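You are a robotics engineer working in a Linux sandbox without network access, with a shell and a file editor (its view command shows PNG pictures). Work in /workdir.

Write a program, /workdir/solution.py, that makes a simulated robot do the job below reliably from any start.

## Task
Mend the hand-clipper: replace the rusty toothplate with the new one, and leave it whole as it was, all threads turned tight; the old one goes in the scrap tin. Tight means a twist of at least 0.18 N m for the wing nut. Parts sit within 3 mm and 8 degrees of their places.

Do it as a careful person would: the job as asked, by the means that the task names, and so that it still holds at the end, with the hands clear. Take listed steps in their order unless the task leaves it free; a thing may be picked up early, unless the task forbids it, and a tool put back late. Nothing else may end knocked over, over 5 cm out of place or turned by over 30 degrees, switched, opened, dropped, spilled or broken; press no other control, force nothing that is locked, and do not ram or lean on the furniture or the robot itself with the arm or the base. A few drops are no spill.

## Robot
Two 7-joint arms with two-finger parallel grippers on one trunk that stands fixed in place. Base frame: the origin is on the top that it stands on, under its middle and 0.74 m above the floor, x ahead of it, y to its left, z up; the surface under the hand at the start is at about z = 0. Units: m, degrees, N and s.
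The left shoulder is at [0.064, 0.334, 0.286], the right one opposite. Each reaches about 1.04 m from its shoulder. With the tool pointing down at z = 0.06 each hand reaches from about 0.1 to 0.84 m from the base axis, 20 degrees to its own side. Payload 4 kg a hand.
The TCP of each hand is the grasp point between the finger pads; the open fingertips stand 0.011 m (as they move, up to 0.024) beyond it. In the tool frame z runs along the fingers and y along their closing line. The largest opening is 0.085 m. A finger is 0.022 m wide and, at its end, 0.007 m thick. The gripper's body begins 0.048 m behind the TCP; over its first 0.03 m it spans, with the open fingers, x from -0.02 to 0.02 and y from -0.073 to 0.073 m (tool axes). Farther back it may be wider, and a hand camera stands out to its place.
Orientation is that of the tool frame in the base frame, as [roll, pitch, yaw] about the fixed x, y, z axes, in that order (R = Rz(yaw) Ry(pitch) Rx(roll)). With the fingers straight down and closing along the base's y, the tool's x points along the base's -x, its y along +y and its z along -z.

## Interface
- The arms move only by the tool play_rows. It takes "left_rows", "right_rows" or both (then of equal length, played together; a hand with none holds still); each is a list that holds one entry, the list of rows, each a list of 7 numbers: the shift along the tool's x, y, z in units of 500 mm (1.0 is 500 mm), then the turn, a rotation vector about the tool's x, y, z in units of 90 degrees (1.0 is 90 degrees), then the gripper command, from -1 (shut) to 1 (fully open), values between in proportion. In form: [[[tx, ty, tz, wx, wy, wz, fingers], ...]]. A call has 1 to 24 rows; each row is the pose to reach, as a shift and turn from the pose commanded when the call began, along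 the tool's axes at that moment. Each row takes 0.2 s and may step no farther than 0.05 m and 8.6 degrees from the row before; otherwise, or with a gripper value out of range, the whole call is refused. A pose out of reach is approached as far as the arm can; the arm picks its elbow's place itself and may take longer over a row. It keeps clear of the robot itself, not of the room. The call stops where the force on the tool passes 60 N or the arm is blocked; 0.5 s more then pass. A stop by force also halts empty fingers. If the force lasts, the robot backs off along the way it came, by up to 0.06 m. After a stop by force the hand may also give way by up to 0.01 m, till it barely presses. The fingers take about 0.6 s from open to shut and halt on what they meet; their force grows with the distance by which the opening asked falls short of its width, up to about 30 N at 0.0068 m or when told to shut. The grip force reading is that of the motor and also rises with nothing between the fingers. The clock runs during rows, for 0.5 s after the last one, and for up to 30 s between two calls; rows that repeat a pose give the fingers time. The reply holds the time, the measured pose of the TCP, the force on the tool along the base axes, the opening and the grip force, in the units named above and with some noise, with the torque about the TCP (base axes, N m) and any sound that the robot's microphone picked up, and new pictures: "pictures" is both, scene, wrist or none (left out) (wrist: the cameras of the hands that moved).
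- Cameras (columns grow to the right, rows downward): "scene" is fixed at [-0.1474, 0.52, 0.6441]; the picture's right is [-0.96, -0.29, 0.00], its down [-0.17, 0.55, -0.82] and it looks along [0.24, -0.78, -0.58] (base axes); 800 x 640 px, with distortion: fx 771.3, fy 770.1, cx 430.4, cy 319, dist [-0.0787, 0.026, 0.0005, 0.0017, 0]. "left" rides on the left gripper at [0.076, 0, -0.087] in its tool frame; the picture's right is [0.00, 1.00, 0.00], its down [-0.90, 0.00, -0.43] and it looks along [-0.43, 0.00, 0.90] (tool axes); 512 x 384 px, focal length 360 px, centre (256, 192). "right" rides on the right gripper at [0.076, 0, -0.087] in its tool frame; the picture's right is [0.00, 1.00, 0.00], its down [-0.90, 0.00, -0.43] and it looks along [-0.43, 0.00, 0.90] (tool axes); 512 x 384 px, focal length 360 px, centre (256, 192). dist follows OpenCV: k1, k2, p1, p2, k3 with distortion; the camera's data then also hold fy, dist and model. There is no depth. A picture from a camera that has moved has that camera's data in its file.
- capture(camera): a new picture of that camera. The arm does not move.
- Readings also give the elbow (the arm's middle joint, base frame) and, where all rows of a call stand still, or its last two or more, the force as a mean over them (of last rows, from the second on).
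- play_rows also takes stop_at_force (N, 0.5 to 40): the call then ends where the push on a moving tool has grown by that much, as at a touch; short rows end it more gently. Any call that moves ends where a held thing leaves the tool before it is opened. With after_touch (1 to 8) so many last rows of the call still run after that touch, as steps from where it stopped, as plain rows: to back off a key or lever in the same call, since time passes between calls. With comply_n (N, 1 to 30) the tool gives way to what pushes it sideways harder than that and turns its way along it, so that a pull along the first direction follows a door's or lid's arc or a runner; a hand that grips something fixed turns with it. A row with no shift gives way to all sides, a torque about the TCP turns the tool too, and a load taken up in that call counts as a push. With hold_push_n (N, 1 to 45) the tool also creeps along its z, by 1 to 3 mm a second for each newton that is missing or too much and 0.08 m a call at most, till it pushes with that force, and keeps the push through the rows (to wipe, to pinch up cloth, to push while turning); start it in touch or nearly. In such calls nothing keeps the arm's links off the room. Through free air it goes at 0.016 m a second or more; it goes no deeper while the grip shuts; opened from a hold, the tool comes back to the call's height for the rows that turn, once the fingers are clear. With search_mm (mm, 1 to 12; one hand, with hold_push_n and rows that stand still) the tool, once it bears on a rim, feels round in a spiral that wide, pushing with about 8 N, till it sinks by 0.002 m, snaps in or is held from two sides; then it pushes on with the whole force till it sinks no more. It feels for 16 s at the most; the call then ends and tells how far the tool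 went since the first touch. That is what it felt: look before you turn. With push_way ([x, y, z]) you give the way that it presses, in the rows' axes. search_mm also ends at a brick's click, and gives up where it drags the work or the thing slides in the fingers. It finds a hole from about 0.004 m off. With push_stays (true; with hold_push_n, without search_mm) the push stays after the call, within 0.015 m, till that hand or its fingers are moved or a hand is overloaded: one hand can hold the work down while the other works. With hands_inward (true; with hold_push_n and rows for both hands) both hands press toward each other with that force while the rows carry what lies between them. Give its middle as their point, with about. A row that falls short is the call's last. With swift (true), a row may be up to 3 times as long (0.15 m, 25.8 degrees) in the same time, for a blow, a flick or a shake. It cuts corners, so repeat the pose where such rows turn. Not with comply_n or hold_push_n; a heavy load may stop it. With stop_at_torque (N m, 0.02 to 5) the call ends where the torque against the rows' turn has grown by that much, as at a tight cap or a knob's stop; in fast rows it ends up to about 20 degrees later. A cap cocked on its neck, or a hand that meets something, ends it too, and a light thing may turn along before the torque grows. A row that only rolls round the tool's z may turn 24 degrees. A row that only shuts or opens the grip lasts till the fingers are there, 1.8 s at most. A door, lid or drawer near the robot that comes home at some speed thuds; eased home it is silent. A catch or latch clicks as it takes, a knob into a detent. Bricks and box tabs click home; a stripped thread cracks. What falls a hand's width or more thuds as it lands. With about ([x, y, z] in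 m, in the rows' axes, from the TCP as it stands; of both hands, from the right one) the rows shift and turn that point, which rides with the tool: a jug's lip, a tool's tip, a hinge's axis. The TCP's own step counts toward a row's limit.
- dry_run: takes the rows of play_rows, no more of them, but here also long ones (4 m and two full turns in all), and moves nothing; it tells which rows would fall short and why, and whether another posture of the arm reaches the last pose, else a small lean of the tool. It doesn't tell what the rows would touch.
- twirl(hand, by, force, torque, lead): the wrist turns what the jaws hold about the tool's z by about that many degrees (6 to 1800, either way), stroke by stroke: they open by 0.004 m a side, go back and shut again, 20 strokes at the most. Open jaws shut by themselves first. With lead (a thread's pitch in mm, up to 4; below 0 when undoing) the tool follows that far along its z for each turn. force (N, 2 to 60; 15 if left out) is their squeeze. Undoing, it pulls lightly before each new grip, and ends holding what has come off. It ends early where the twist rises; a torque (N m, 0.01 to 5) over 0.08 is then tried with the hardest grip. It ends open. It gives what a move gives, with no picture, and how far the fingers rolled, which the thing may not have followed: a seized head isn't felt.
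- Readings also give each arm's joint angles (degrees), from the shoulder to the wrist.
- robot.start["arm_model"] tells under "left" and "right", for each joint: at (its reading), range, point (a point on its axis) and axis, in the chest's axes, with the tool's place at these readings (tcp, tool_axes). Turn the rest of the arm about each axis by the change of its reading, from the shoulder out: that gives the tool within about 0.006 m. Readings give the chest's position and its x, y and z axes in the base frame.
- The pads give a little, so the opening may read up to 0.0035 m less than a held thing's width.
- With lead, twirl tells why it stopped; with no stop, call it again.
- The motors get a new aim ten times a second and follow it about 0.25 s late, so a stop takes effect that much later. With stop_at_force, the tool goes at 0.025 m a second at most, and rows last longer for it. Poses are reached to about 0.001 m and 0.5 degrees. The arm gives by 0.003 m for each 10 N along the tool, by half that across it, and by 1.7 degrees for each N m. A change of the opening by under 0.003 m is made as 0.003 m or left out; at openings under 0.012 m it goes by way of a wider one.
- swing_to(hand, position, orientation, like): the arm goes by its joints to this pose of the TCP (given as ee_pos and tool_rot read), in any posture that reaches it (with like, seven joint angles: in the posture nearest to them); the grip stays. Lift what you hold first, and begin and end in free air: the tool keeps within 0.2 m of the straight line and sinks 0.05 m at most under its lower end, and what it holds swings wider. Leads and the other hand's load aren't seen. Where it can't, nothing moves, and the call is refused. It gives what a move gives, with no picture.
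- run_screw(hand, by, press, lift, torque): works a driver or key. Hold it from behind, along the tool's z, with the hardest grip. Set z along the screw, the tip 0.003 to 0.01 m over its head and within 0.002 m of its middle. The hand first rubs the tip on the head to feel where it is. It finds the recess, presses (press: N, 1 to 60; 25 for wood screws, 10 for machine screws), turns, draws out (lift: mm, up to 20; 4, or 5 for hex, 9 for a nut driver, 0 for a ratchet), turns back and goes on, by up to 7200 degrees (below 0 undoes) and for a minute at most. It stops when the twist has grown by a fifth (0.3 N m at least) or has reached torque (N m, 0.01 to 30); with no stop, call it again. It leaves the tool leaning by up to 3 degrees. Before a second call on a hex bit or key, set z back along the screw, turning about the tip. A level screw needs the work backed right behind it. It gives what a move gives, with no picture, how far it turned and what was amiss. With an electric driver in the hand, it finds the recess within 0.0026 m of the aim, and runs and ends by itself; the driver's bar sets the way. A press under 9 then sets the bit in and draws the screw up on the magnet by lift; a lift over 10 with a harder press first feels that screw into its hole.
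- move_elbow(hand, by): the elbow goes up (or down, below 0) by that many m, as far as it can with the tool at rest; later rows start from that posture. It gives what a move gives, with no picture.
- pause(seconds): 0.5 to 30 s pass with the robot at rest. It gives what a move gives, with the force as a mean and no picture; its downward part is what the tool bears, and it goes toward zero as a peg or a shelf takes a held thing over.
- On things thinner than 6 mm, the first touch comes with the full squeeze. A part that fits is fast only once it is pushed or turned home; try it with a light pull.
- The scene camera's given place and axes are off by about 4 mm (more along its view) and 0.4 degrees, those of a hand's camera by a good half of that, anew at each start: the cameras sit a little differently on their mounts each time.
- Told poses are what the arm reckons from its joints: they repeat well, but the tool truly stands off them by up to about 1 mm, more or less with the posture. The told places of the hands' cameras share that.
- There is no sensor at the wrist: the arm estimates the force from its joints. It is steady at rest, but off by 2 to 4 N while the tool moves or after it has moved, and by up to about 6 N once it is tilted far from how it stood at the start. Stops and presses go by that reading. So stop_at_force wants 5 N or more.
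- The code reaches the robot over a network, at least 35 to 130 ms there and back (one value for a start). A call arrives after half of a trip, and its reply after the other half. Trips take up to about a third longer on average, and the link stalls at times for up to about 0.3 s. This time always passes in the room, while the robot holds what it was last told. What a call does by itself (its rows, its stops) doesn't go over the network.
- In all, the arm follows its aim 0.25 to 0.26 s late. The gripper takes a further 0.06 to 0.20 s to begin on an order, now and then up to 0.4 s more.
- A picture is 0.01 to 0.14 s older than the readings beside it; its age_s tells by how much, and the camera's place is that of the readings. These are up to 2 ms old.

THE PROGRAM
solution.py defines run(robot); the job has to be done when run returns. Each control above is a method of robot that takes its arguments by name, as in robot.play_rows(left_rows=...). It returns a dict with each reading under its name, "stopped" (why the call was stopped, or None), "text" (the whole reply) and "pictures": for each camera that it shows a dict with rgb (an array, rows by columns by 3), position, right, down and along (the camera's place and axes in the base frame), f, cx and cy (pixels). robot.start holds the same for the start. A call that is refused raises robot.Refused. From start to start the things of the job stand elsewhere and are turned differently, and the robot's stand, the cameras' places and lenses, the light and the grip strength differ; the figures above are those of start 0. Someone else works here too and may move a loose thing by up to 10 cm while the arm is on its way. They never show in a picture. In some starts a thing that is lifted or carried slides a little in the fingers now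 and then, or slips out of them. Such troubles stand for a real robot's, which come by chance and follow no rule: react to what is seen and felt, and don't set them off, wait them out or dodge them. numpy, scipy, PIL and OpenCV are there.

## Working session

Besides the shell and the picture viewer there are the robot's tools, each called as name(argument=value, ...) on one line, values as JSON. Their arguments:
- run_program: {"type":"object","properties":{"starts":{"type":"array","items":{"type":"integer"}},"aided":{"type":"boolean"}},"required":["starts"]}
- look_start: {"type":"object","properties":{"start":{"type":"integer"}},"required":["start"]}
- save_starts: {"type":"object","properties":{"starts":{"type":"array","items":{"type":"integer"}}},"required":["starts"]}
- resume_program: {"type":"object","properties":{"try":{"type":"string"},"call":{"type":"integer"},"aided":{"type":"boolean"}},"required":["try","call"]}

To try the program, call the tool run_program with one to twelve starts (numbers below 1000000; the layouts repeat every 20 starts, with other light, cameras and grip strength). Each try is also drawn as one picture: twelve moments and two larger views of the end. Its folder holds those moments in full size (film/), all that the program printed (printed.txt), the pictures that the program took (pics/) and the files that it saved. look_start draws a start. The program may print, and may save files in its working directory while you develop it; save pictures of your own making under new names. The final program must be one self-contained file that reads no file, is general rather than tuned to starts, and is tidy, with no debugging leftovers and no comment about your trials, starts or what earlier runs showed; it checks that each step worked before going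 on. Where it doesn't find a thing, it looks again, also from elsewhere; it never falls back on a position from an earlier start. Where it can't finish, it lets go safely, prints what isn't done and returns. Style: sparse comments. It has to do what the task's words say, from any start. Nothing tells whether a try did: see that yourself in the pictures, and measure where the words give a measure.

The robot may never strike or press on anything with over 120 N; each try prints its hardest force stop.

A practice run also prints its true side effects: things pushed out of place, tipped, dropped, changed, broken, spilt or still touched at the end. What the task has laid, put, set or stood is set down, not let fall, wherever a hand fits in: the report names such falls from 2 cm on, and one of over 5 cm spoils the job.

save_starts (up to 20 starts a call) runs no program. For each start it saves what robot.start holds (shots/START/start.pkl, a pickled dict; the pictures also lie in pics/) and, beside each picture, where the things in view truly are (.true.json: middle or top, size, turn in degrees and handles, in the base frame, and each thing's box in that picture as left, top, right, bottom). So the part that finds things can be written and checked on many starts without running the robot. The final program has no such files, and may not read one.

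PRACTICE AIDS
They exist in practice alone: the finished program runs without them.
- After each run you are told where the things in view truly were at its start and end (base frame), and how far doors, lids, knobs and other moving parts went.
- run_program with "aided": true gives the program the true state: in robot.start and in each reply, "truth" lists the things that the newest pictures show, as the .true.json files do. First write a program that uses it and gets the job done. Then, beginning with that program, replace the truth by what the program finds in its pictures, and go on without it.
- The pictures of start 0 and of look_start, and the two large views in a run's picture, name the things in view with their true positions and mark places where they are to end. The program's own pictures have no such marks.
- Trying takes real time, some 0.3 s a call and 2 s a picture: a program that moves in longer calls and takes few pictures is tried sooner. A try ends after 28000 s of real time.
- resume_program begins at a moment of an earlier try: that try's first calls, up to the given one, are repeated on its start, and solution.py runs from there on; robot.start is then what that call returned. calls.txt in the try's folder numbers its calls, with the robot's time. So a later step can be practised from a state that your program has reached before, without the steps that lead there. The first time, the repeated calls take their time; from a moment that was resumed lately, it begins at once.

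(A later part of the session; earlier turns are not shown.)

```bash
cd /workdir; cat src/f4_hand.py
```

```text
HANDOVER = pose((360, -50, 410), np.array([[-1.0, 0, 0], [0, 0, 1], [0, 1, 0]]))
READY = HANDOVER @ flat(0, 0, -60, -80), (-43, 25, -28, 126, -70, 90, -24)


class Handler(Finder):
    """Picks the parts up and lays them down."""
    straight, scrapped, shifted, shunned = False, False, False, ()

    def reliefs(self, things):
        return [self.bench.relief(things, margin) for margin in (0, 3, 12)]

    def effort(self, T, opening, reliefs):
        (bare, tight, wide), hand = reliefs, hand_points(opening)
        return 2 * strain(T) + self.overlap(T, bare, hand) + self.overlap(T, tight, hand) / 2 + self.overlap(T, wide, BODY, 8)

    def best_grip(self, part, *ignored):
        """Its cost, the share of that which is due to things in the way or to the arm's limits, the pinch and the tool's pose."""
        clipper = [BLOCK] + [p for p in self.parts if p.fitted] if part.fitted else []
        reliefs = self.reliefs(self.things(*self.kin(part), *clipper, *ignored))
        best = 1200, 1200, None, None
        for cost, pinch, grip in part.grips():
            if cost < best[0] and (slant := norm(lean(T := part.place @ grip))) < 58:
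                effort = self.effort(T, pinch.opening, reliefs)
                cost += effort + abs(self.arm.spin(T)) / 40 + max(slant - 42, 0) + 2 * max(abs(90 - angle(T[:3, 1], UP)) - 15, 0)
                if cost < best[0] and part.astray:
                    cost += tilt_of(part.righted(grip, pinch))
                best = min(best, (cost, effort, pinch, T), key=lambda o: o[0])
        return best

    def choose_grip(self, part):
        _, _, pinch, T = self.best_grip(part)
        if pinch is None:
            raise Trouble(f'the {part.name} lies where the fingers do not get at it')
        part.pinch = pinch
        return T

    def neighbours(self, point, reach):
        """The parts that lie loose near this point."""
        loose = [p for p in self.parts if not (p.fitted or p.lost or p.carrier)]
        return [p for p in loose if norm((apply(p.place, p.shape.corners) - point)[:, :2], axis=1).min() < reach]

    def hindrance(self, part):
        """A loose part that has to go before this one can be taken."""
        effort = self.best_grip(part)[1]
        if effort > 60:
            gains = {p: effort - self.best_grip(part, *self.kin(p))[1] for p in self.neighbours(part.middle, part.shape.radius + 40) if p is not part}
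            return max((p for p in gains if gains[p] > 40), key=gains.get, default=None)
        return None

    def approach(self, part, T):
        opening, up = part.pinch.opening, unit(UP - T[:3, 1] * T[2, 1])
        if abs(wrap(heading(T) - heading(self.arm.aim))) > 10 or norm(lean(T) - lean(self.arm.aim)) > 10:
            self.hover(T, 45, (opening,))
        for height, within in ((22, 0.6), (0, 0.4)):
            if self.arm.move(pose(up * height) @ T, opening, pace=5, stop_at_force=8):
                for other in self.neighbours(T[:3, 3], 35):
                    other.lost = True
                self.go(raised(self.arm.aim, 30))
                raise Trouble(f'the fingers met something beside the {part.name}')
            self.arm.settle(pose(up * height) @ T, within=within)

    def shut(self, part):
        if not self.arm.shuts_on(part.pinch.width):
            self.let_go(part)
            raise Trouble(f'the {part.name} was not between the fingers')

    def let_go(self, part):
        self.arm.grip(part.pinch.opening)
        if part.carrier is self.arm:
            part.set(part.place)
        self.go(raised(self.arm.aim, 30))

    def reach_for(self, part, choose):
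        """Comes over the part and looks, till it lies where it was thought to."""
        for _ in range(3):
            T, before = choose(part), part.middle
            self.hover(T, 45, (85, 60, part.pinch.opening))
            if not self.spot(part, self.arm.picture()):
                break
            if norm((part.middle - before)[:2]) < 8:
                return choose(part)
        self.miss(part, 'is not where it was')

    def pick(self, part):
        part = self.hindrance(part) or part
        if not part.fitted and (part.fumbles > 1 or self.best_grip(part)[1] > 400) and self.make_room(part):
            part.fumbles = 0
            self.miss(part, 'was hard to get at')
        T = self.reach_for(part, self.choose_grip)
        part.fumbles += 1
        self.take(part, T)
        part.fumbles = 0
        lift = part.entry + 4 if part.fitted else max(part.entry + 4, 12) if part.astray else 12
        self.straight = part.pinch is part.usual and norm(lean(self.arm.aim)) < 1 and not part.astray
        part.fitted = part.faulty = part.astray = False
        if self.arm.move(raised(self.arm.aim, lift), pace=5, stop_at_force=15):
            raise Trouble(f'the {part.name} is stuck')

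    def make_room(self, part):
        """Draws the tin a little away from the part, once at the most, or else the part into the open."""
        points = apply(part.place, part.shape.points)
        if (np.abs(apply(inv(self.tin), points)[:, :2]) < (48, 36)).all(1).mean() > 0.2:
            return False
        if not self.shifted and self.best_grip(part, TIN)[1] < self.best_grip(part)[1] - 100:
            rims, scrap = apply(self.tin, np.array([(52, 0, 24), (-52, 0, 24), (0, 40, 24), (0, -40, 24)])), [self.old] if self.scrapped else []
            if (shift := self.drag(apply(self.tin, TIN.points), rims, self.things(TIN, *scrap), 27)) is not None:
                self.shifted, self.tin = True, shift @ self.tin
                for plate in scrap:
                    plate.set(shift @ plate.place)
                return True
        spots = [apply(part.place, p.tip) + UP * 4.5 for p in part.others[:2]] if part.long else [(*part.middle[:2], points[:, 2].max())]
        return self.drag(points, spots, self.things(*self.kin(part)), 35) is not None

    def drag(self, points, spots, things, length):
        """Presses the shut fingertips on one of these spots of a thing, and draws it toward more room. Returns the shift, if any."""
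        arm, reliefs, near = self.arm, self.reliefs(things), self.bench.relief(things, 30) > 0

        def crowding(shift):
            moved = points + shift * np.array([0.3, 0.6, 1])[:, None, None]
            return 5 * (self.bench.at(reliefs[0], moved) > moved[..., 2] + 2).mean() + self.bench.at(near, moved).mean()
        shift = pose(min((turn(UP * way) @ (length, 0, 0) for way in range(0, 360, 15)), key=crowding))
        leans = [(0, 0, 0)] + [(*axis, slant) for axis in ((1, 0), (-1, 0), (0, 1), (0, -1)) for slant in (3, 20, 32, 44)]
        poses = [tool_pose(spot, yaw) @ pose(R=turn((x * slant, y * slant, 0))) @ flat(8 * y, -5 * x, -finger_reach(1))
                 for spot in spots for yaw in range(0, 360, 15) for x, y, slant in leans]
        efforts = [self.effort(T, 1, reliefs) + self.effort(shift @ T, 1, reliefs) for T in poses]
        effort, T = min(zip(efforts, poses), key=lambda o: o[0] + norm(lean(o[1])) + abs(arm.spin(o[1])) / 40)
        if effort > 100:
            return None
        self.hover(T, 30, (1,))
        arm.settle(arm.aim)
        borne = arm.move(raised(T, -8), pace=3, stop_at_force=5) and arm.tool[2, 3] < T[2, 3] + 5
        if borne:
            arm.move(raised(arm.aim, -2), hold=1)
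            arm.move(shift @ arm.aim, pace=4, stop_at_force=15)
        self.go(raised(arm.aim, 30))
        return shift if borne else None

    def take(self, part, T):
        """Shuts the fingers on the part, and sees how it then sits in them."""
        arm = self.arm
        self.approach(part, T)
        self.shut(part)
        picture, others = self.showing(part, arm.picture()), self.screens(part)
        tip, across = apply(part.place, part.pinch.tip), arm.tool[:3, 1]
        shift = across * ((arm.tool[:3, 3] - tip) @ across)
        squeezed, frame = pose(shift) @ about(tip, align(T[:3, 1], across)) @ part.place, flat(*(tip + shift), heading(arm.tool))
        stayed = [fit(part.shape, S, [picture], (0, 2, 0, 0, 0, 4), frame, others) for S in (squeezed, part.place)]
        crept = [fit(part.shape, pose(arm.tool[:3, 0] * x) @ squeezed, [picture], (2, 2, 0, 0, 0, 4), frame, others) for x in (-2, 2)]
        part.set(max(stayed + [(S, score - 0.15) for S, score in crept], key=lambda f: f[1])[0], arm)
        part.held, part.slid = imprint(part.shape, part.place, picture, others), False

    def turn_over(self, part):
        """The right hand takes a long part by its tail, and rolls it upright."""
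        arm, idle = self.arm, self.idle
        tail = pose(part.others[-1].tip, HANDOVER) @ flat(0, 0, -finger_reach(part.pinch.width))

        def tool(first, last):
            return self.holding(part, HANDOVER @ flat(0, 0, 0, first - last) @ inv(tail))
        first, last = min(itertools.product(range(-180, 1, 10), (0, -180)), key=lambda rolls: norm(lean(tool(*rolls))))
        self.travel(tool(first, last))
        self.regard(part, arm.picture())
        T = part.place @ tail @ flat(0, 0, 0, last)
        idle.swing(*READY)
        if idle.move(T @ flat(0, 0, -60), 45) or idle.move(T, pace=5, stop_at_force=8) or not idle.shuts_on(part.pinch.width + 1):
            raise Trouble(f'the right hand does not get hold of the {part.name}')
        arm.grip(45)
        part.set(part.place, idle)
        self.go(raised(arm.aim, 60))
        idle.move(HANDOVER @ flat(0, 0, 0, last), spin=first - last)

    def take_back(self, part):
        if not self.idle.shuts_on(part.pinch.width + 1):
            raise Slipped(f'the {part.name} is no longer held')
        part.pinch, self.straight = part.usual, False
        grip = part.usual.grip(part.usual.yaws[0])
        self.hover(part.place @ grip, 45, (60,))
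        self.spot(part, self.arm.picture())
        self.take(part, part.place @ grip)
        self.retire()

    def retire(self):
        """Sends the right hand back out of the way."""
        if self.rest and self.idle.aim is not self.rest[0]:
            self.idle.grip(45)
            self.idle.move(self.idle.aim @ flat(0, 0, -60), pace=10)
            self.idle.swing(*self.rest)

    def regard(self, part, picture):
        """Sees whether the part has slid in the fingers."""
        if self.arm.width < part.pinch.width - 5:
            raise Slipped(f'the {part.name} is no longer held')
        frame, others = self.arm.tool @ flat(0, 0, finger_reach(part.pinch.width) - 5), self.screens(part)
        pictures, slack = [self.showing(part, picture)], (0.5, 0.1, 2, 0.5, 2, 0.3)
        _, still = fit(part.held, part.place, pictures, (0.05,) * 6, frame, others, (1, 0.8))
        T, slid = max((fit(part.held, raised(part.place, -drop), pictures, slack, frame, others) for drop in (-2, 0, 2, 4, 6, 8)), key=lambda f: f[1])
        if slid > min(still + 0.15, 1.7 * still + 0.01):
            part.set(T, self.arm)
            part.slid = True

    def holding(self, part, goal):
        """The tool pose that brings the held part to goal."""
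        return goal @ inv(part.offset)

    def parking(self, part):
        """A bare spot nearby, from which the part is easy to take again."""
        things, here, level = self.things(*self.cargo()), part.middle, part.righted(inv(part.offset), part.pinch)
        upright, reliefs = tilt_of(level) < 1, self.reliefs(things)
        clear, wide = self.bench.relief(things, 33 if upright or part.long else 70), reliefs[-1]
        spots = self.bench.centres[::4, ::4][clear[::4, ::4] == 0]
        spots = spots[(spots[:, 0] > (90 if upright else 220)) & (norm(spots - self.block[:3, 3], axis=1) < 480)]
        hurdles = self.bench.at(clear, here + np.linspace(0, 1, 16)[:, None, None] * (spots - here)).max(0)
        options = [(norm(spot - here) + 2 * max(hurdle - 80, 0) + abs(swing) / 2, spot, swing)
                   for spot, hurdle in zip(spots, hurdles) if all(norm(spot - s) > 60 for s in self.shunned) for swing in range(-180, 180, 30)]
        least, best = 80, None
        for _, spot, swing in sorted(options, key=lambda o: o[0]):
            goal = centred(part.shape, flat(0, 0, 0, heading(self.arm.aim) + swing) @ level, spot)
            corners, T = apply(goal, part.shape.corners), self.holding(part, goal)
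            corners = np.vstack([corners, corners - corners[:, 2:] * goal[:3, 2]])
            if self.bench.at(clear, corners).max() > 0 or corners[:, 0].min() < 90 or abs(self.arm.spin(T)) > 181:
                continue
            cost = sum(self.hardship(S, wide, hand_points(part.pinch.opening), -2) for S in ([T] if upright else [T, T @ part.withdrawal]))
            if upright and cost < least:
                grips = [goal @ part.usual.grip(yaw) for yaw in part.usual.yaws]
                cost += min(self.effort(S, part.usual.opening, reliefs) + self.hardship(raised(S, 45), wide, hand_points(85), 8) for S in grips)
            if cost == 0:
                return goal
            if cost < least:
                least, best = cost, goal
        if best is None:
            raise Trouble('there is no free spot on the table')
        return best

    def set_down(self, part, goal):
        """Lowers the part till it is borne, and lets go."""
        self.travel(raised(self.holding(part, goal), 30))
        self.regard(part, self.arm.picture())
        T = self.holding(part, goal)
        doubt = 7 if part.pinch is part.usual else 14
        touched = self.arm.move(raised(T, doubt + 1), pace=5, stop_at_force=7) or self.arm.move(raised(T, -doubt), pace=2, stop_at_force=5)
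        if touched != 'touch' or self.arm.tool[2, 3] > T[2, 3] + doubt:
            self.go(raised(self.arm.aim, 20))
            self.shunned += (apply(goal, part.shape.middle),)
            raise Trouble(f'the {part.name} did not come down as it should')
        self.arm.grip(part.pinch.opening)
        part.set(goal)

    def park(self, part):
        """A part that is laid down askew sinks toward upright as the hand draws back, and is then looked for."""
        goal = self.parking(part)
        self.set_down(part, goal)
        part.lost = tilt_of(goal) > 1
        if part.lost:
            self.go(self.arm.aim @ part.withdrawal, pace=8)
        self.go(raised(self.arm.aim, 30))
        part.lost = part.lost or not self.spot(part, self.arm.picture())
```

```bash
cd /workdir; cat src/d_arm.py src/e_bench.py src/f1_parts.py
```

```text
DOWN = np.diag([-1.0, 1.0, -1.0])
SHOULDERS = {'left': np.array([60.0, 330.0, 286.0]), 'right': np.array([60.0, -330.0, 286.0])}
UPPER_ARM, FOREARM, HAND = 420.8, 314.4, 309.5
LENS, GAZE = np.array([76.0, 0.0, -87.0]), 25.5


class Trouble(Exception):
    """A step went wrong, and may be tried again."""


class Slipped(Trouble):
    pass


def tool_pose(p, yaw, tilt=0.0):
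    """Fingers down; at yaw 0 they close along y with the camera toward -x. Tilt lowers the camera's side."""
    return pose(p, turn(UP * yaw) @ DOWN @ turn([0, -tilt, 0]))


def view_pose(target, yaw, distance, slant=GAZE):
    """The tool pose whose camera looks at the target, that many degrees off the vertical."""
    T = tool_pose((0, 0, 0), yaw, slant - GAZE)
    return pose(target - apply(T, LENS + turn([0, -GAZE, 0]) @ UP * distance), T)


def lean(T):
    return rotvec(align(-UP, T[:3, 2]))


def heading(T):
    return yaw_of(turn(-lean(T)) @ T[:3, :3] @ DOWN)


def headed(T, yaw):
    return pose(T[:3, 3], turn(lean(T)) @ turn(UP * yaw) @ DOWN)


def bearing(v):
    return np.degrees(np.arctan2(v[1], v[0]))


def posture(T):
    """The left arm with its elbow up: mm left to the ends of its reach, wrist roll, and elbow and wrist points."""
    shoulder, wrist = SHOULDERS['left'], apply(T, (0, 0, -HAND))
    line = wrist - shoulder
    d = np.clip(norm(line), 120, UPPER_ARM + FOREARM - 1)
    across = unit(np.cross(UP, line))
    elbow = shoulder + UPPER_ARM * turn(-across * np.degrees(np.arccos((UPPER_ARM ** 2 + d * d - FOREARM ** 2) / (2 * UPPER_ARM * d)))) @ unit(line)
    bend = np.cross(wrist - elbow, T[:3, 2])
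    bend = unit(bend * np.sign(bend @ across) + 20 * across)
    roll = wrap(180 + np.degrees(np.arctan2(np.cross(bend, T[:3, 1]) @ T[:3, 2], bend @ T[:3, 1])))
    room = min(norm(line) - 245, 722 - norm(line), norm(line[:2]) - 150, 5 * (112 - angle(wrist - elbow, T[:3, 2])))
    return room, roll, elbow, wrist


def between(A, B, spin, shares):
    a, b, yaw = lean(A), lean(B), heading(A)
    return [pose(A[:3, 3] + (B[:3, 3] - A[:3, 3]) * s, turn(a + (b - a) * s) @ turn(UP * (yaw + spin * s)) @ DOWN) for s in shares]


def strides(A, B, spin, pace):
    n = int(np.ceil(max(norm(B[:3, 3] - A[:3, 3]) / pace, (abs(spin) + norm(lean(B) - lean(A))) / 8, 1)))
    return between(A, B, spin, np.arange(1, n + 1) / n)


class Arm:
    def __init__(self, robot, side):
        self.robot, self.side, self.mount = robot, side, np.eye(4)
        self.read(robot.start)
        self.aim, self.opening = self.tool.copy(), self.width
        self.lens = inv(self.tool) @ camera_pose(robot.start['pictures'][side])

    def read(self, reply):
        def get(key):
            return np.array(reply[f'{self.side}_{key}'], float)
        self.tool = pose(get('ee_pos') * 1000, Rotation.from_euler('xyz', get('tool_rot'), degrees=True).as_matrix())
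        self.width, self.joints = float(get('gripper_width')) * 1000, get('joint angles')
        self.force, self.torque, self.elbow = get('contact_force'), get('ft_torque'), get('elbow') * 1000
        self.reply = reply

    @property
    def place(self):
        return self.tool

    def rows(self, poses, openings):
        steps = [inv(self.aim) @ T for T in poses]
        return {self.side + '_rows': [[[float(v) for v in (*S[:3, 3] / 500, *rotvec(S) / 90, np.clip(w / 42.5 - 1, -1, 1))]
                                       for S, w in zip(steps, openings)]]}

    def play(self, poses, openings=None, **options):
        """Returns None when the rows ran to their end, else 'touch', 'short' or 'blocked'."""
        openings = openings or [self.opening] * len(poses)
        for i in range(0, len(poses), 24):
            part = poses[i:i + 24]
            self.read(self.robot.play_rows(**self.rows(part, openings[i:i + 24]), **options))
            stopped, self.opening = self.reply['stopped'] or '', openings[i:i + 24][-1]
            if "row's line" in stopped:
                line = [T for A, B in zip([self.aim] + part, part) for T in between(A, B, wrap(heading(B) - heading(A)), np.linspace(0, 1, 11))]
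                self.aim = min(line, key=lambda T: norm((T - self.tool)[:3] * (50, 50, 50, 1)))
                return 'touch'
            if stopped or 'out of reach' in self.reply['text']:
                self.aim = self.tool.copy()
                if 'left the tool' in stopped:
                    raise Slipped('it slipped out of the fingers')
                return 'touch' if 'asked' in stopped else 'blocked' if stopped else 'short'
            self.aim = part[-1].copy()
        return None

    def spin(self, T):
        """The turn about the vertical to T that the wrist's range allows."""
        least = wrap(heading(T) - heading(self.aim))
        (_, now, _, wrist), (_, then, _, goal) = posture(self.aim), posture(T)
        now += 360 * round((self.joints[6] - now) / 360)
        now += wrap(bearing(goal - SHOULDERS['left']) - bearing(wrist - SHOULDERS['left']))
        rolls = {s: then + 360 * round((now - s - then) / 360) for s in (least, least - 360, least + 360)}
        return min(rolls, key=lambda s: abs(s) + 25 * max(abs(rolls[s]) - 175, 0))

    def move(self, T, opening=None, pace=40, spin=None, hold=0, **options):
        poses = strides(self.aim, T, wrap(heading(T) - heading(self.aim)) if spin is None else spin, pace)
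        poses += poses[-1:] * hold
        return self.play(poses, None if opening is None else [opening] * len(poses), **options)

    def grip(self, opening):
        self.play([self.aim], [opening])

    def shuts_on(self, width):
        for _ in range(3):
            if not self.opening and abs(self.width - width + 0.7) < 3:
                return True
            self.grip(0)
        return False

    def miss(self, T, point):
        return apply(T, point) - apply(self.tool, point)

    def settle(self, T, point=(0, 0, 0), within=0.4, tries=4):
        """Takes out the arm's steady error at a point of the tool. Fails where something holds the tool off."""
        for _ in range(tries):
            error = inv(self.aim) @ self.tool
            if norm(error[:3, 3]) > 2.4 and norm(self.force) > 6.5:
                return False
            if np.abs(self.miss(T, point)).max() <= within and norm(rotvec(inv(T) @ self.tool)) < 0.45:
                break
            self.aim = self.aim @ pose(0.7 * error[:3, 3], turn(0.7 * rotvec(error)))
            self.move(T, hold=1)
        return True

    def twist(self):
        """The torque about the vertical, as a mean at rest."""
        readings = []
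        for _ in range(3):
            self.read(self.robot.pause(seconds=0.5))
            readings.append(self.torque[2])
        return np.mean(readings)

    def raise_elbow(self):
        self.read(self.robot.move_elbow(hand=self.side, by=0.3))

    def askew(self):
        """Whether the arm has left the posture that the plans reckon with."""
        _, roll, elbow, _ = posture(self.tool)
        return norm(self.elbow - elbow) > 140 or abs(wrap(self.joints[6] - roll)) > 70

    def swing(self, T, like):
        orientation = Rotation.from_matrix(T[:3, :3]).as_euler('xyz', degrees=True).tolist()
        self.read(self.robot.swing_to(hand=self.side, position=(T[:3, 3] / 1000).tolist(), orientation=orientation, like=[float(a) for a in like]))
        self.aim = T

    def picture(self):
        data = self.robot.capture(camera=self.side)['pictures'][self.side]
        self.tool = camera_pose(data) @ inv(self.lens)
        picture = Picture(data, self.tool, self.width)
        picture.place(self.mount)
        return picture


POLE = np.array([(0, 0, 110), (-54, 0, 310), (-215, 0, 900)], float)
ROBOT = [cylinder(0, 0, 52, 0, 90), box(-110, 77, -32, 32, 90, 112), *(np.vstack([circle(*a, 22), circle(*b, 22)]) for a, b in zip(POLE, POLE[1:])),
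         cylinder(60, 330, 58, 0, 900), cylinder(60, -330, 66, 0, 900)]
BODY = Shape([cylinder(0, 0, 46, z - 30, z, 16) for z in range(-68, -310, -40)] + [box(40, 97, -49, 49, -117, -70)], step=8).points


def hand_points(opening):
    return np.vstack([hand_shape(opening).points, BODY])


def strain(T):
    """Zero where the left arm holds this pose with ease; more near its limits, the trunk or the other arm, or with a straight wrist."""
    room, roll, elbow, wrist = posture(T)
    forearm = elbow + np.linspace(0, 1, 12)[:, None] * (wrist - elbow)
    gap = norm(np.cross(forearm - POLE[0], unit(POLE[2] - POLE[0])), axis=1).min()
    bend = np.cross(unit(wrist - elbow), T[:3, 2]) @ unit(np.cross(UP, wrist - SHOULDERS['left']))
    crowding = max(100 - gap, 0) + max(170 - norm((wrist - SHOULDERS['right'])[:2]), 0)
    return max(25 - room, 0) + 40 * max(-12 - room, 0) + max(abs(roll) - 165, 0) + crowding + 60 * max(0.3 - bend, 0) * (T[2, 2] > -0.94)


def uplifted(T, z):
    """T raised toward the height z, as far as the left arm reaches."""
    least = min(posture(T)[0], 0)
    while T[2, 3] < z - 0.1 and posture(raised(T, 5))[0] > least:
        T = raised(T, min(z - T[2, 3], 5))
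    return T


class Bench:
    """A map of the table: how high whatever stands on it may reach."""
    CELL, CORNER, SIZE, TALL = 3.0, np.array([-160.0, -560.0]), (300, 380), 300.0

    def __init__(self, pictures):
        tints = np.vstack([p.tint[::4, ::4].reshape(-1, 3) for p in pictures])
        self.wood = np.median(tints[tints[:, 0] > np.percentile(tints[:, 0], [10, 85]).mean()], 0)
        self.free, self.known = np.zeros((int(self.TALL) // 10, *self.SIZE), bool), np.zeros(self.SIZE, bool)
        self.centres = np.dstack([*np.indices(self.SIZE) * self.CELL + self.CORNER[:, None, None], np.zeros(self.SIZE)])
        for picture in pictures:
            self.carve(picture)
        self.explain(ROBOT[:4], np.eye(4))

    def wooden(self, picture):
        warm, purple, light = np.moveaxis(picture.tint - self.wood, 2, 0)
        return (warm > -0.2) & (warm < 0.3) & (np.abs(purple) < 0.11) & (light > -0.9)

    def red(self, picture):
        warm, purple, _ = np.moveaxis(picture.tint - self.wood, 2, 0)
        return (warm > 0.1) & (purple > 0.4)

    def rusty(self, picture):
        warm, purple, _ = np.moveaxis(picture.tint - self.wood, 2, 0)
        return (warm > 0.2) & (purple > 0.08) & (warm - purple > -0.05)

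    def brassy(self, picture):
        warm, purple, _ = np.moveaxis(picture.tint - self.wood, 2, 0)
        return (warm > 0.25) & (purple < -0.25)

    def blueness(self, picture):
        return cv2.morphologyEx(np.clip(self.wood[0] - picture.tint[..., 0], 0, 1).astype(np.float32), cv2.MORPH_CLOSE, np.ones((5, 5), np.uint8))

    def blue(self, picture):
        return self.blueness(picture) > 0.8

    def carve(self, picture, low=()):
        """Wherever the camera sees the bare top, the way there is free; so is the air over low solids that stand clear of all else."""
        bare = cv2.morphologyEx(self.wooden(picture).astype(np.uint8), cv2.MORPH_OPEN, np.ones((5, 5), np.uint8))
        _, labels, stats, _ = cv2.connectedComponentsWithStats(bare)
        hand, wide_hand = (picture.cover(hand_solids(picture.width), picture.tool, grow) for grow in (2, 8))
        top = (bare > 0) & (stats[:, cv2.CC_STAT_AREA] > 0.06 * bare.size)[labels] & ~hand
        near, labels = picture.cover(low, np.eye(4), 8), cv2.connectedComponents((~top & ~wide_hand).astype(np.uint8))[1]
        alone = (np.bincount(labels.ravel(), near.ravel()) > 0.9 * np.bincount(labels.ravel()))[labels] & near & ~wide_hand
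        masks = [cv2.copyMakeBorder(cv2.medianBlur(m.astype(np.uint8), 5)[1:-1, 1:-1], 1, 1, 1, 1, cv2.BORDER_CONSTANT) for m in (top, top | alone)]
        for z in range(0, int(min(self.TALL, picture.eye[2] - 60)), 10):
            self.free[z // 10] |= picture.sample(masks[z >= 90], picture.project(self.centres + UP * z)) > 0
        self.level()

    def level(self):
        """Builds up from the table what may be solid: a thing may lean, but nothing floats."""
        layer = foot = ~(self.free[0] | self.known)
        self.heights = np.zeros(self.SIZE, np.float32)
        for k, free in enumerate(self.free):
            layer = (self.widen(layer.astype(np.uint8), 6) > 0) & foot & ~free
            self.heights[layer] = 10 * (k + 1)

    def cells(self, points):
        return np.clip(((points[..., :2] - self.CORNER) / self.CELL).round().astype(int), 0, np.array(self.SIZE) - 1)

    def at(self, relief, points):
        i = self.cells(points)
        return relief[i[..., 0], i[..., 1]]

    def tops(self, solids):
        tops = np.zeros(self.SIZE, np.float32)
        for solid in sorted(solids, key=lambda s: s[:, 2].max()):
            cv2.fillConvexPoly(tops, cv2.convexHull(self.cells(solid)[:, ::-1].astype(np.int32)), float(solid[:, 2].max()))
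        return tops

    def widen(self, relief, margin):
        return cv2.dilate(relief, cv2.getStructuringElement(cv2.MORPH_ELLIPSE, (2 * round(margin / self.CELL) + 1,) * 2))

    def explain(self, solids, T):
        """A thing of known shape stands here, and is kept track of by itself from now on."""
        self.known |= self.widen(self.tops([apply(T, s) for s in solids]), 12) > 0
        self.level()

    def relief(self, things, margin):
        return self.widen(np.maximum(self.heights, self.tops(ROBOT + [apply(T, s) for shape, T in things for s in shape.solids])), margin)

    def clearance(self, relief, points):
        return (points[..., 2] - self.at(relief, points)).min()

    def odd(self, picture, z, grow=0):
        """Pixels that show something low other than the bare top."""
        mask = cv2.dilate((~self.wooden(picture)).astype(np.uint8), np.ones((2 * grow + 1,) * 2, np.uint8)) > 0
        low = self.at(cv2.dilate(cv2.erode(self.heights, np.ones((5, 5), np.uint8)), np.ones((9, 9), np.uint8)), picture.spots(z)) < z + 110
        return mask & low & ~picture.cover(hand_solids(picture.width), picture.tool, 3)


class Pinch:
    """A way to take a part: where the fingertips go, at which yaws, the part's width there and the opening for it."""

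    def __init__(self, tip, yaws, width, opening):
        self.tip, self.yaws, self.width, self.opening = np.array(tip, float), yaws, width, opening

    def grip(self, yaw, tilt=0):
        return tool_pose(self.tip + UP * 10 * abs(np.sin(np.radians(tilt))), yaw, tilt) @ flat(0, 0, -finger_reach(self.width))


class Part:
    """entry: how far over its seat its hole meets the stud or pins. pinches: for when it stands upright, the usual one first.
    others: for when it has fallen (on a long part, from its middle to its tail). turns, rolls: turns about z and x that leave it the same.
    play: by how much it may sit turned. bias: how far forward it is best seated."""

    def __init__(self, name, shape, entry, pinches, others, turns=(0,), rolls=(0,), play=6, bias=0.0):
        self.name, self.shape, self.entry, self.turns, self.rolls, self.play, self.bias = name, shape, entry, turns, rolls, play, bias
        self.pinches, self.others = [Pinch(*p) for p in pinches], [Pinch(*p) for p in others]
        self.usual = self.pinches[0]
        self.pinch, self.held, self.carrier, self.offset = self.usual, shape, None, None
        self.fitted = self.faulty = self.lost = self.astray = self.slid = False
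        self.failures = self.searches = self.fumbles = 0
        self.long, self.withdrawal = shape.radius > 60, flat(0, 0, -1.2 * shape.radius)

    @property
    def place(self):
        return self.offset if self.carrier is None else self.carrier.place @ self.offset

    @property
    def middle(self):
        return apply(self.place, self.shape.middle)

    def set(self, place, carrier=None):
        self.carrier, self.offset = carrier, place if carrier is None else inv(carrier.place) @ place

    def grips(self):
        """Ways to take it as it lies: how awkward each is, its pinch, and the tool's pose on the part."""
        if self.fitted:
            yield from ((0, self.usual, self.usual.grip(yaw)) for yaw in self.usual.yaws)
            return
        for pinch in self.pinches:
            for yaw, tilt in itertools.product(pinch.yaws, (0, -12, 12, -22, 22, -32, 32, -42)):
                yield abs(tilt) + 20 * (bool(tilt) or pinch is not self.usual), pinch, pinch.grip(yaw, tilt)
        for k, pinch in enumerate(self.others):
            if self.long:
                tip, way = apply(self.place, pinch.tip), bearing(self.place[:3, :3] @ turn(UP * pinch.yaws[0])[:, 0])
                for yaw, tilt in itertools.product((way, way + 180), range(-36, 37, 12)):
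                    yield 70 + 30 * k + abs(tilt), pinch, inv(self.place) @ tool_pose(tip, yaw, tilt) @ flat(0, 0, 3 - finger_reach(pinch.width))
                continue
            for yaw, tilt, side, depth in itertools.product(pinch.yaws, range(-180, 180, 12), (-8, -4, 0, 4, 8), (2, 4, 7)):
                yield 90 - 6 * min(depth, 11 - abs(side)), pinch, tool_pose(pinch.tip, yaw, tilt) @ flat(side, 0, depth - finger_reach(pinch.width))

    def attitudes(self):
        """The ways it may lean, the likeliest first."""
        tilts, downs = (15, 30, 163) if self.long else (25, 110, 55, 85, 145), []
        leans = [turn(turn(UP * way) @ (tilt, 0, 0)) @ -UP for tilt in tilts for way in range(0, 360, 45)]
        for down in [-UP] + self.shape.rests() + leans:
            if all(angle(turn(UP * yaw) @ down, other) > 10 for yaw in self.turns for other in downs):
                downs.append(down)
        return [pose(R=align(down, -UP)) for down in downs]

    def righted(self, grip, pinch):
        """The most upright pose in which it can be laid down with this grip, by a hand at yaw 0. A long part is laid level."""
        hand = apply(grip, hand_points(pinch.opening))
        poses = [lying(self.shape, tool_pose((0, 0, 0), 0, tilt) @ inv(grip)) for tilt in range(-55, 45, 5)]
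        T = min(poses, key=lambda T: (abs(90 - angle(T[:3, 1], UP)) if self.long else tilt_of(T)) + 30 * max(-1.5 - apply(T, hand)[:, 2].min(), 0))
        return T if tilt_of(T) > 10 else lying(self.shape, flat(0, 0, 0, yaw_of(T)))

    def overturned(self):
        """Whether it is a long part, held by its middle, that would not come to lie upright."""
        return self.long and self.pinch is self.others[0] and tilt_of(self.righted(inv(self.offset), self.pinch)) > 50

    def turned(self, yaw, roll=0):
        return about(self.shape.middle, turn(UP * yaw) @ turn([roll, 0, 0]))

    def sits(self, T, seat, high=2.0):
        off = inv(seat) @ T
        gap, yaw = apply(off, self.shape.middle) - self.shape.middle, min(abs(wrap(yaw_of(off) - t)) for t in self.turns)
        return norm(gap[:2]) < 2.7 and abs(gap[2]) < high and tilt_of(off) < 7 and yaw < self.play


def lying(shape, T, z=0.0):
    return raised(T, z - apply(T, shape.corners)[:, 2].min())


def centred(shape, T, spot):
    return flat(*(spot - apply(T, shape.middle))[:2]) @ T


def toothplate(name):
    return Part(name, PLATE, 6, [((0, 18.4, 40.5), (270, 90), 11.6, 24), ((0, 18.4, 40.5), (0, 180), 10.1, 22)],
                [((0, 20, 36.4), (90, 270), 42.2, 56), ((0, 21.3, 36.4), (0, 180), 24.4, 38)], bias=1.0)
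```

```bash
cd /workdir; cat src/f2_move.py src/f3_find.py
```

```text
LOOSE = 19  # a loose thing may have been moved anywhere
HOME = tool_pose((350, 50, 430), 60), (44, 20, 0, 60, 0, 100, posture(tool_pose((350, 50, 430), 60))[1])
SURVEY = [(380, 0, 400, 0, -15), (400, 230, 400, 30, -15), (350, 200, 400, 180, 0), (330, 20, 400, 180, -5),
          (450, -110, 370, 180, -12), (365, -180, 370, 180, -12), (300, -130, 400, 180, -10), (240, -120, 400, 90, -22)]


class Mover:
    """Knows the things on the bench, and steers the left hand between them."""

    def __init__(self, robot):
        self.arm, self.idle = Arm(robot, 'left'), Arm(robot, 'right')
        every = range(0, 360, 30)
        self.nut = Part('wing nut', NUT, 8, [((0, 0, 72.5), (0, 180), 14, 45)],
                        [((0, 0, 84.5), (90, 270), 34.3, 47), ((0, 0, 74.5), (0, 180), 14, 28)], (0, 180), play=180)
        self.washer = Part('washer', WASHER, 16, [((0, 0, 63.4), every, 20, 34)], [((0, 0, 65.9), every, 20, 30)], every, (0, 180), play=180)
        self.cover = Part('head cover', COVER, 30, [((0, 0, 50), (90, 270), 42.8, 57)],
                          [((0, 0, 53), (90, 270), 42.8, 57), ((0, -1.5, 58), (0, 180), 56.9, 72)], bias=0.5)
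        self.spring = Part('spring', SPRING, 7, [((0, -20.5, 52.3), (90, 270), 24, 33)],
                           [((0, -20.5, 50.5), (0, 180), 12, 24), ((0, -20.5, 50.5), (90, 270), 24, 33)], (0, 180), range(0, 360, 5), play=10)
        self.lever = Part('finger lever', LEVER, 36.5, [((17.2, -48, 42.9), (287.3,), 9.3, 20)],
                          [((x, y, 46.9), (yaw,), 9.3, 18) for x, y, yaw in ((17.2, -48, 287.3), (30.6, -92, 281), (32.5, -116, 267))])
        self.handle = Part('thumb handle', HANDLE, 43, [((-14.5, -47, 36.5), (252.7,), 9.3, 20)],
                           [((x, y, 40.4), (yaw,), 9.3, 18) for x, y, yaw in ((-14.5, -47, 252.7), (-28.3, -92, 259), (-30.5, -116, 272))],
                           bias=-0.7)
        self.old, self.new = toothplate('rusty toothplate'), toothplate('new toothplate')
        self.parts = [self.nut, self.washer, self.cover, self.lever, self.spring, self.handle, self.old, self.new]
        self.bench = self.block = self.tin = self.rest = None
        self.tours = 0

    def kin(self, part):
        return [part] + [p for p in self.parts if p.carrier is part]

    def cargo(self):
        return [q for p in self.parts if p.carrier is self.arm for q in self.kin(p)]

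    def things(self, *skip):
        things = [(BLOCK, self.block), (TIN, self.tin)] + [(p.shape, p.place) for p in self.parts if p not in skip and not p.lost]
        return [(shape, T) for shape, T in things if T is not None and shape not in skip]

    def body(self, opening):
        """Points of the hand and of what it holds, in the tool's frame."""
        return np.vstack([hand_points(opening)] + [apply(inv(self.arm.tool) @ p.place, p.shape.points) for p in self.cargo()])

    def go(self, T, opening=None, **options):
        if self.arm.move(T, opening, **options):
            raise Trouble('the arm did not get where it was sent')

    def limber(self):
        """Brings the elbow up, and the whole arm back to its usual posture if need be."""
        arm = self.arm
        arm.raise_elbow()
        if arm.askew():
            for z in (200, 300, 400):
                if arm.move(raised(arm.aim, max(z - arm.aim[2, 3], 0))) and abs(arm.joints[6]) > 170:
                    arm.move(headed(arm.aim, heading(arm.aim) + 60 * np.sign(arm.joints[6])), stop_at_force=10)
                arm.raise_elbow()
            if arm.askew() and arm.aim[2, 3] > 150:
                arm.swing(*HOME)

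    def routes(self, T):
        """Ways to T as a first pose and legs with their turns: straight, or ever higher, turning on the way or at one point of it."""
        start, spin = self.arm.aim, self.arm.spin(T)
        yield start, [(T, spin)]
        for z in np.arange(max(start[2, 3], T[2, 3]), 430, 14):
            A, B = uplifted(start, z), uplifted(T, z)
            yield A, [(B, spin)]
            for via in (A, B, tool_pose((320, 0, z), 0), tool_pose(B[:3, 3], 0)):
                yield A, [(headed(via, heading(A)), 0), (headed(via, heading(B)), spin), (B, 0)]

    def route(self, T, relief, body):
        """The first free way to T that stays within reach, else the first free one."""
        room, best = min(posture(self.arm.aim)[0], posture(T)[0], 0) - 10, None
        for first, legs in self.routes(T):
            spans = [(A, B, spin) for A, (B, spin) in zip([first] + [B for B, _ in legs], legs)]
            poses = [P for span in spans for P in between(*span, np.linspace(0, 1, 30))]
            if all(self.bench.clearance(relief, apply(P, body)) > 8 for P in poses):
                if all(posture(P)[0] > room for P in poses):
                    return spans
                best = best or spans
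        return best

    def travel(self, T, opening=None):
        arm, body = self.arm, self.body(opening or self.arm.width)
        for margin in (12, 6):
            relief = np.maximum(self.bench.relief(self.things(*self.cargo()), margin), LOOSE)
            if spans := self.route(T, relief, body):
                break
        else:
            self.edge_away()
            raise Trouble('there is no free way')
        first = spans[0][0]
        if self.cargo():
            return self.carry([first] + [P for span in spans for P in strides(*span, 25)], T, relief, body)
        if first[2, 3] > arm.aim[2, 3] + 1:
            self.go(first)
        if opening and opening < arm.opening:
            arm.grip(opening)
        for _, B, spin in spans + [(None, T, 0)]:
            if not np.allclose(B, arm.aim, atol=0.01):
                self.go(B, opening, spin=spin)

    def edge_away(self):
        """A guarded step sideways, into more room."""
        relief, body = self.bench.relief(self.things(*self.cargo()), 18), self.body(85)
        steps = [pose(turn(UP * way) @ (40, 0, 0)) @ self.arm.aim for way in range(0, 360, 30)]
        self.arm.move(min(steps, key=lambda T: self.hardship(T, relief, body) + norm((T - HOME[0])[:2, 3]) / 4), pace=5, stop_at_force=8)

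    def carry(self, route, T, relief, body):
        """Follows a free route as low as the things under it allow, since the load may slip."""
        ends = self.arm.aim[2, 3], T[2, 3]
        lows = [raised(P, max(14 - self.bench.clearance(relief, apply(P, body)), min(ends) - P[2, 3])) for P in route]
        needs = np.array([ends[0], *((low if posture(low)[0] > -10 else P)[2, 3] for low, P in zip(lows, route)), ends[1]])
        ramps = 30 * np.maximum(np.abs(np.arange(len(needs)) - np.arange(1, len(route) + 1)[:, None]) - 1, 0)
        route = [raised(P, min(z - P[2, 3], 0)) for P, z in zip(route, (needs - ramps).max(1))]
        if self.arm.play(strides(self.arm.aim, route[0], 0, 40) + route[1:] + strides(route[-1], T, 0, 40)):
            raise Trouble('the arm did not get where it was sent')

    def overlap(self, T, relief, body, gap=0.5):
        return 20 * np.clip(gap - self.bench.clearance(relief, apply(T, body)), 0, 50)

    def hardship(self, T, relief, body, gap=0.5):
        return strain(T) + self.overlap(T, relief, body, gap)

    def hover(self, T, least, openings=(None,)):
        """Go to the lowest roomy place over T."""
        relief = self.bench.relief(self.things(*self.cargo()), 12)
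        for height in range(least, 300, 15):
            for opening in openings:
                if self.bench.clearance(relief, apply(raised(T, height), self.body(opening or self.arm.width))) > 8:
                    return self.travel(raised(T, height), opening)
        raise Trouble('there is no room for the hand')

    def view(self, target, distance, yaw=None, taken=()):
        """A picture of the target, from the handiest side or from about that yaw, and unlike those already taken."""
        relief, body = self.bench.relief(self.things(*self.cargo()), 18), self.body(85)
        yaw = heading(self.arm.aim) if yaw is None else yaw
        options = [(abs(wrap(y - yaw)) / 4 + abs(slant - GAZE) + far / 2, view_pose(target, y, distance + far, slant))
                   for y in range(0, 360, 15) for slant in (GAZE, 12, 0, 38, 50) for far in (0, 50, 120)]
        options = [(cost + sum(3 * max(22 - angle(apply(T, LENS) - target, p.eye - target), 0) for p in taken), T) for cost, T in options]
        T = min(options, key=lambda o: o[0] + 3 * self.hardship(o[1], relief, body, 12))[1]
        self.travel(T, None if self.cargo() else 85)
        return self.arm.picture()

    def tour(self):
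        arm, pictures, shift = self.arm, [], (0, 30, -30)[self.tours % 3]
        self.tours += 1
        if self.bench:
            self.travel(tool_pose((380, 0, 400), heading(arm.aim)))
        for x, y, z, yaw, tilt in SURVEY:
            T = tool_pose((x + shift, y - shift, z), yaw, tilt)
            arm.move(T, None if self.cargo() else 85, spin=arm.spin(T))
            arm.raise_elbow()
            pictures.append(arm.picture())
        return pictures


LEVEL, FREE = (3, 3, 0, 0, 0, 5), (3, 3, 3, 6, 6, 6)


class Finder(Mover):
    """Finds the things in the hand camera's pictures."""
    surveyed = False

    def screens(self, part):
        """The other things that may hide some of this one."""
        return [(s, T) for s, T in self.things(part) if norm(apply(T, s.middle) - part.middle) < s.radius + part.shape.radius + 40]

    def showing(self, part, picture):
        """The spring's outline shows best by its colour."""
        return picture.painted(self.bench.blueness(picture)) if part is self.spring else picture

    def miss(self, part, why):
        part.lost = True
        raise Trouble(f'the {part.name} {why}')

    def find_tin(self, pictures, least=0.3):
        fits = []
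        for picture in pictures:
            mask = ndimage.binary_fill_holes(self.bench.red(picture) | self.bench.rusty(picture))
            mask = cv2.erode(mask.astype(np.uint8), np.ones((21, 21), np.uint8)) > 0
            fits += [fit(TIN, T, [picture], (8, 8, 0, 0, 0, 8), others=[(p.shape, p.place) for p in self.cargo()]) + (score,)
                     for score, T in sweep(TIN, np.eye(4), picture, mask, 2, 180)]
        T, score, _ = max(fits, key=lambda f: f[1] + f[2], default=(None, 0, 0))
        if score > least:
            self.tin = T
            self.bench.explain(TIN.solids, T)
        return score > least

    def find_clipper(self, pictures):
        for picture in pictures:
            mask = cv2.morphologyEx(self.bench.odd(picture, 31, 12).astype(np.uint8), cv2.MORPH_CLOSE, np.ones((61, 61), np.uint8))
            for _, T in sweep(CLIPPER, np.eye(4), picture, ndimage.binary_fill_holes(mask), 3):
                T, score = fit(CLIPPER, T, [picture], (8, 8, 0, 0, 0, 8))
                if score > 0.5:
                    self.block = T
                    self.bench.explain(BLOCK.solids, T)
                    return True
        return False

    def survey(self):
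        arm, idle = self.arm, self.idle
        idle.move(raised(idle.aim, max(340 - idle.aim[2, 3], 0)))
        now = bearing(idle.aim[:3, 3] - SHOULDERS['right'])
        for way in (now, -80):
            idle.move(tool_pose(SHOULDERS['right'] + turn(UP * way) @ (300, 0, 114), heading(idle.aim) + way - now))
        idle.raise_elbow()
        self.rest = idle.aim, idle.joints
        arm.move(uplifted(arm.aim, 340))
        pictures = self.tour()
        self.bench = Bench(pictures)
        if not (self.find_clipper(pictures[::-1]) and self.find_tin(pictures)):
            raise Trouble('the clipper or the tin is not to be seen')
        for part in self.parts[:-1]:
            part.set(self.block)
        close = [self.view(apply(self.block, (0, -15, 40)), 215, yaw_of(self.block) + yaw) for yaw in (90, 0, 180, 255)]
        arm.mount, self.block = calibrate(BLOCK, self.block, close + pictures, (COVER, HANDLE, LEVER, PLATE, WASHER, NUT))
        for part in self.parts[:-1]:
            part.set(self.block)
            part.fitted = True
        self.spring.set(self.block, self.lever)
        self.find_tin(pictures)
        self.chart(close + pictures, self.new)
        self.new.lost = not self.search(self.new, pictures)
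        self.surveyed = True

    def chart(self, pictures, sought):
        for picture in pictures:
            self.bench.carve(picture, [apply(T, solid) for shape, T in self.things(sought, *self.cargo()) for solid in shape.solids])

    def strange(self, part, picture):
        """Pixels of low things other than the known ones."""
        if part is self.spring:
            return self.bench.blue(picture) & self.bench.odd(picture, 8)
        mask = self.bench.odd(picture, 8, 2) & (self.bench.at(self.bench.widen(self.bench.heights, 15), picture.spots(8)) < 130)
        for shape, T in self.things(*self.kin(part)):
            mask &= ~picture.cover(shape.solids, T, 0)
        return mask

    def search(self, part, pictures):
        """Looks all over these pictures for a part that stands on the table."""
        shape = part.shape
        fits = [fit(shape, T, [p], LEVEL) for p in pictures for _, T in sweep(shape, lying(shape, np.eye(4)), p, self.strange(part, p), 5)]
        fits = sorted([f for f in fits if f[1] > 0.45], key=lambda f: -f[1])[:8]
        fits = [fit(shape, T, pictures, LEVEL, others=self.things(part)) for T, _ in fits]
        T, score = max(fits, key=lambda f: f[1], default=(None, 0))
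        if score > 0.3:
            part.set(T)
            self.bench.explain(shape.solids, T)
        return score > 0.3

    def spot(self, part, picture):
        """Looks for a part round its last known place."""
        guesses, slack, picture = [part.place], LEVEL, self.showing(part, picture)
        if not (part.fitted or part.astray):
            mask = picture.cover([part.shape.middle + box(-10, 10, -10, 10, -1, 1)], part.place, 0)
            guesses += [T for _, T in sweep(part.shape, part.place, picture, mask, 6, 360 // len(part.turns))]
        elif part.fitted and part is self.nut:
            guesses, slack = [self.block @ flat(0, 0, z, yaw) for z in (0, 2.5, 5, 7.5) for yaw in range(0, 180, 15)], (0.1, 0.1, 2, 0, 0, 8)
        T, score = max((fit(part.shape, T, [picture], slack, others=self.screens(part)) for T in guesses), key=lambda f: f[1])
        seen = self.hued(part, T, [picture]) if part is self.spring else score > (0.25 if part.astray else 0.4)
        if seen:
            part.set(T, part.carrier)
        return seen

    def blobs(self, part, pictures, last):
        """Where these pictures show something that is not on the map, the nearest to the last place first."""
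        found = []
        for picture in pictures:
            mask = self.strange(part, picture) & ~picture.cover(ROBOT, np.eye(4), 0)
            mask = cv2.erode(mask.astype(np.uint8), np.ones((3, 3) if part is self.spring else (9, 9), np.uint8))
            _, _, stats, middles = cv2.connectedComponentsWithStats(mask)
            for area, pixel in zip(stats[1:, cv2.CC_STAT_AREA], middles[1:]):
                spot = picture.ground(pixel, 8)
                if 50 < area * picture.scale(spot) ** 2 < 5000 and norm(spot - picture.eye) < 700 and all(norm(spot - s) > 30 for s in found):
                    found.append(spot)
        return sorted((s for s in found if part.place is None or not self.bench.at(self.bench.heights, s)), key=lambda s: norm(s - last))

    def leads(self, part):
        """Places worth a close look, and how far round each to look."""
        last, reach = self.block[:3, 3] if part.place is None else part.middle, 15 + part.shape.radius
        last = np.array([*last[:2], min(last[2], 20)])
        for spot in self.blobs(part, [self.view(last, 360)], last)[:1]:
            if norm(spot - last) < 150:
                yield spot, reach
        yield last, 130
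        for spot in self.blobs(part, self.tour(), last)[:5]:
            yield spot, reach
        yield apply(self.block, (0, -45, 30)), 130
        yield self.tin[:3, 3], 80

    def hued(self, part, T, pictures):
        """Whether these pictures show the part's colour there."""
        shape, middle = part.shape, apply(T, part.shape.middle)

        def area(hue):
            return max(hue(p)[p.cover(shape.solids, T, 0)].sum() * p.scale(middle) ** 2 for p in pictures)
        if part is self.spring:
            points = apply(T, np.vstack([shape.middle + (shape.corners - shape.middle) * share for share in (0.3, 0.55, 0.8)]))
            pixels = [p.project(points[p.sees(points, self.things(part))]).round().astype(int) for p in pictures]
            return any(self.bench.blue(p)[u[:, 1], u[:, 0]].sum() > max(0.55 * len(u), 5) for p, u in zip(pictures, pixels))
        if part is self.washer:
            return area(self.bench.brassy) > 60
        return shape is not PLATE or (area(self.bench.rusty) > 130) == (part is self.old)

    def plausible(self, part, T, pictures):
        """It lies neither in the table nor in another thing. The edge of something bulky may look like a long part."""
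        inner = apply(T, part.shape.inner)
        buried = inner[:, 2] < -1
        for shape, S in self.things(*self.kin(part)):
            buried |= shape.depth(apply(inv(S), inner)) > 0.5
        bulk = self.bench.at(cv2.morphologyEx(self.bench.heights, cv2.MORPH_OPEN, np.ones((7, 7), np.uint8)), inner) > 0
        return buried.mean() < 0.12 and not (part.long and bulk.mean() > 0.25) and self.hued(part, T, pictures)

    def discern(self, part, target, reach, pictures):
        """The pose near the target, however the part leans and whatever it lies on, that best fits these pictures, and its score."""
        shape, others, shown = part.shape, self.things(*self.kin(part)), [self.showing(part, p) for p in pictures]
        under = self.bench.tops([apply(T, s) for other, T in others for s in other.solids])
        odd = self.bench.blue(pictures[0]) if part is self.spring else self.bench.odd(pictures[0], 8, 6)
        if part is self.old:
            odd &= ndimage.binary_dilation(self.bench.rusty(pictures[0]), iterations=5)
        masks = {}
        for z in (0, 32, 58):
            spots = pictures[0].spots(z + 6)
            borne = self.bench.at(under, spots) < 25 if z == 0 else self.bench.at(self.bench.widen(under, 9), spots) > z - 12
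            masks[z] = odd & borne & (norm((spots - target)[..., :2], axis=2) < reach)
        attitudes, best = part.attitudes(), (None, 0.0)

        def fitted(guesses):
            fits = [fit(shape, T, shown, FREE, others=others) for T in guesses]
            return sorted((f for f in fits if f[1] > 0.15 and self.plausible(part, f[0], pictures)), key=lambda f: -f[1])
        for some in (attitudes[:1], attitudes[1:6], attitudes[6:14], attitudes[14:]):
            rough = [fit(shape, T, shown[:1], FREE) for attitude in some for z, mask in masks.items()
                     for _, T in sweep(shape, lying(shape, attitude, z), shown[0], mask, 4, stride=3)]
            for found in fitted(triangulate(shape, T, shown) for T, score in rough if score > 0.27)[:3]:
                while (better := fitted(variants(shape, found[0], shown, 8))) and better[0][1] > found[1] + 0.005:
                    found = better[0]
                best = max(best, found, key=lambda f: f[1])
                if best[1] > (0.42 if part.sits(best[0], self.block) else 0.47 if part.long else 0.55):
                    return best
        return best

    def recover(self, part):
        """Finds a part that has been moved or has fallen, and how it lies."""
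        for target, reach in self.leads(part):
            yaw, way, pictures = heading(self.arm.aim), np.sign(self.arm.joints[6]) or 1, []
            for swing in (0, 65, 130):
                pictures.append(self.view(target, 225, yaw + way * swing, pictures))
            if norm(target - self.tin[:3, 3]) < 130:
                self.find_tin(pictures, 0.45)
            self.chart(pictures, part)
            if part is self.spring:
                pictures.sort(key=lambda p: -self.strange(part, p).sum())
            T, score = self.discern(part, target, reach, pictures)
            if score > (0.33 if part is self.spring else 0.4):
                break
        else:
            part.searches += 1
            raise Trouble(f'the {part.name} is not to be seen')
        shape, part.searches = part.shape, 0
        T = min((T @ part.turned(0, roll) for roll in part.rolls), key=tilt_of)
        low = apply(T, shape.corners)[:, 2].min()
        standing = tilt_of(T) < (25 if part is self.spring else 8) and low < 2.5
        if standing:
            T = centred(shape, lying(shape, flat(0, 0, 0, yaw_of(T))), apply(T, shape.middle))
            T = fit(shape, T, [self.showing(part, p) for p in pictures], LEVEL, others=self.things(*self.kin(part)))[0]
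        part.set(lying(shape, T) if low < 2 else raised(T, -0.8))
        self.bench.explain(shape.solids, part.place)
        part.fitted = part.sits(part.place, self.lever.place if part is self.spring else self.block, 10 if part is self.nut else 2)
        part.lost, part.faulty, part.astray = False, False, not (standing or part.fitted)
        if part is self.spring and part.fitted:
            part.set(self.lever.place, self.lever)
        if part is self.lever and not self.sprung(pictures):
            self.spring.lost = True

    def sprung(self, pictures):
        """Whether the spring, if it is thought to ride in the lever, is seen there. It may have slid along its trough."""
        spring, lever = self.spring, self.lever
        if spring.carrier is not lever:
            return True
        shown, others = [self.showing(spring, p) for p in pictures], self.things(spring)
        T, score = max((fit(SPRING, lever.place @ flat(x, 0), shown, (3, 0.7, 0.7, 0, 0, 0), lever.place, others) for x in (0, -4, -8, -12)),
                       key=lambda f: f[1])
        out = -(inv(lever.place) @ T)[0, 3]
        spring.fitted = score > 0.2 and self.hued(spring, T, pictures) and not (lever.fitted and out > 2.7)
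        spring.faulty = spring.fitted and not lever.fitted and out > 1.3
        spring.set(T if spring.faulty else lever.place, lever if spring.fitted else None)
        return spring.fitted
```

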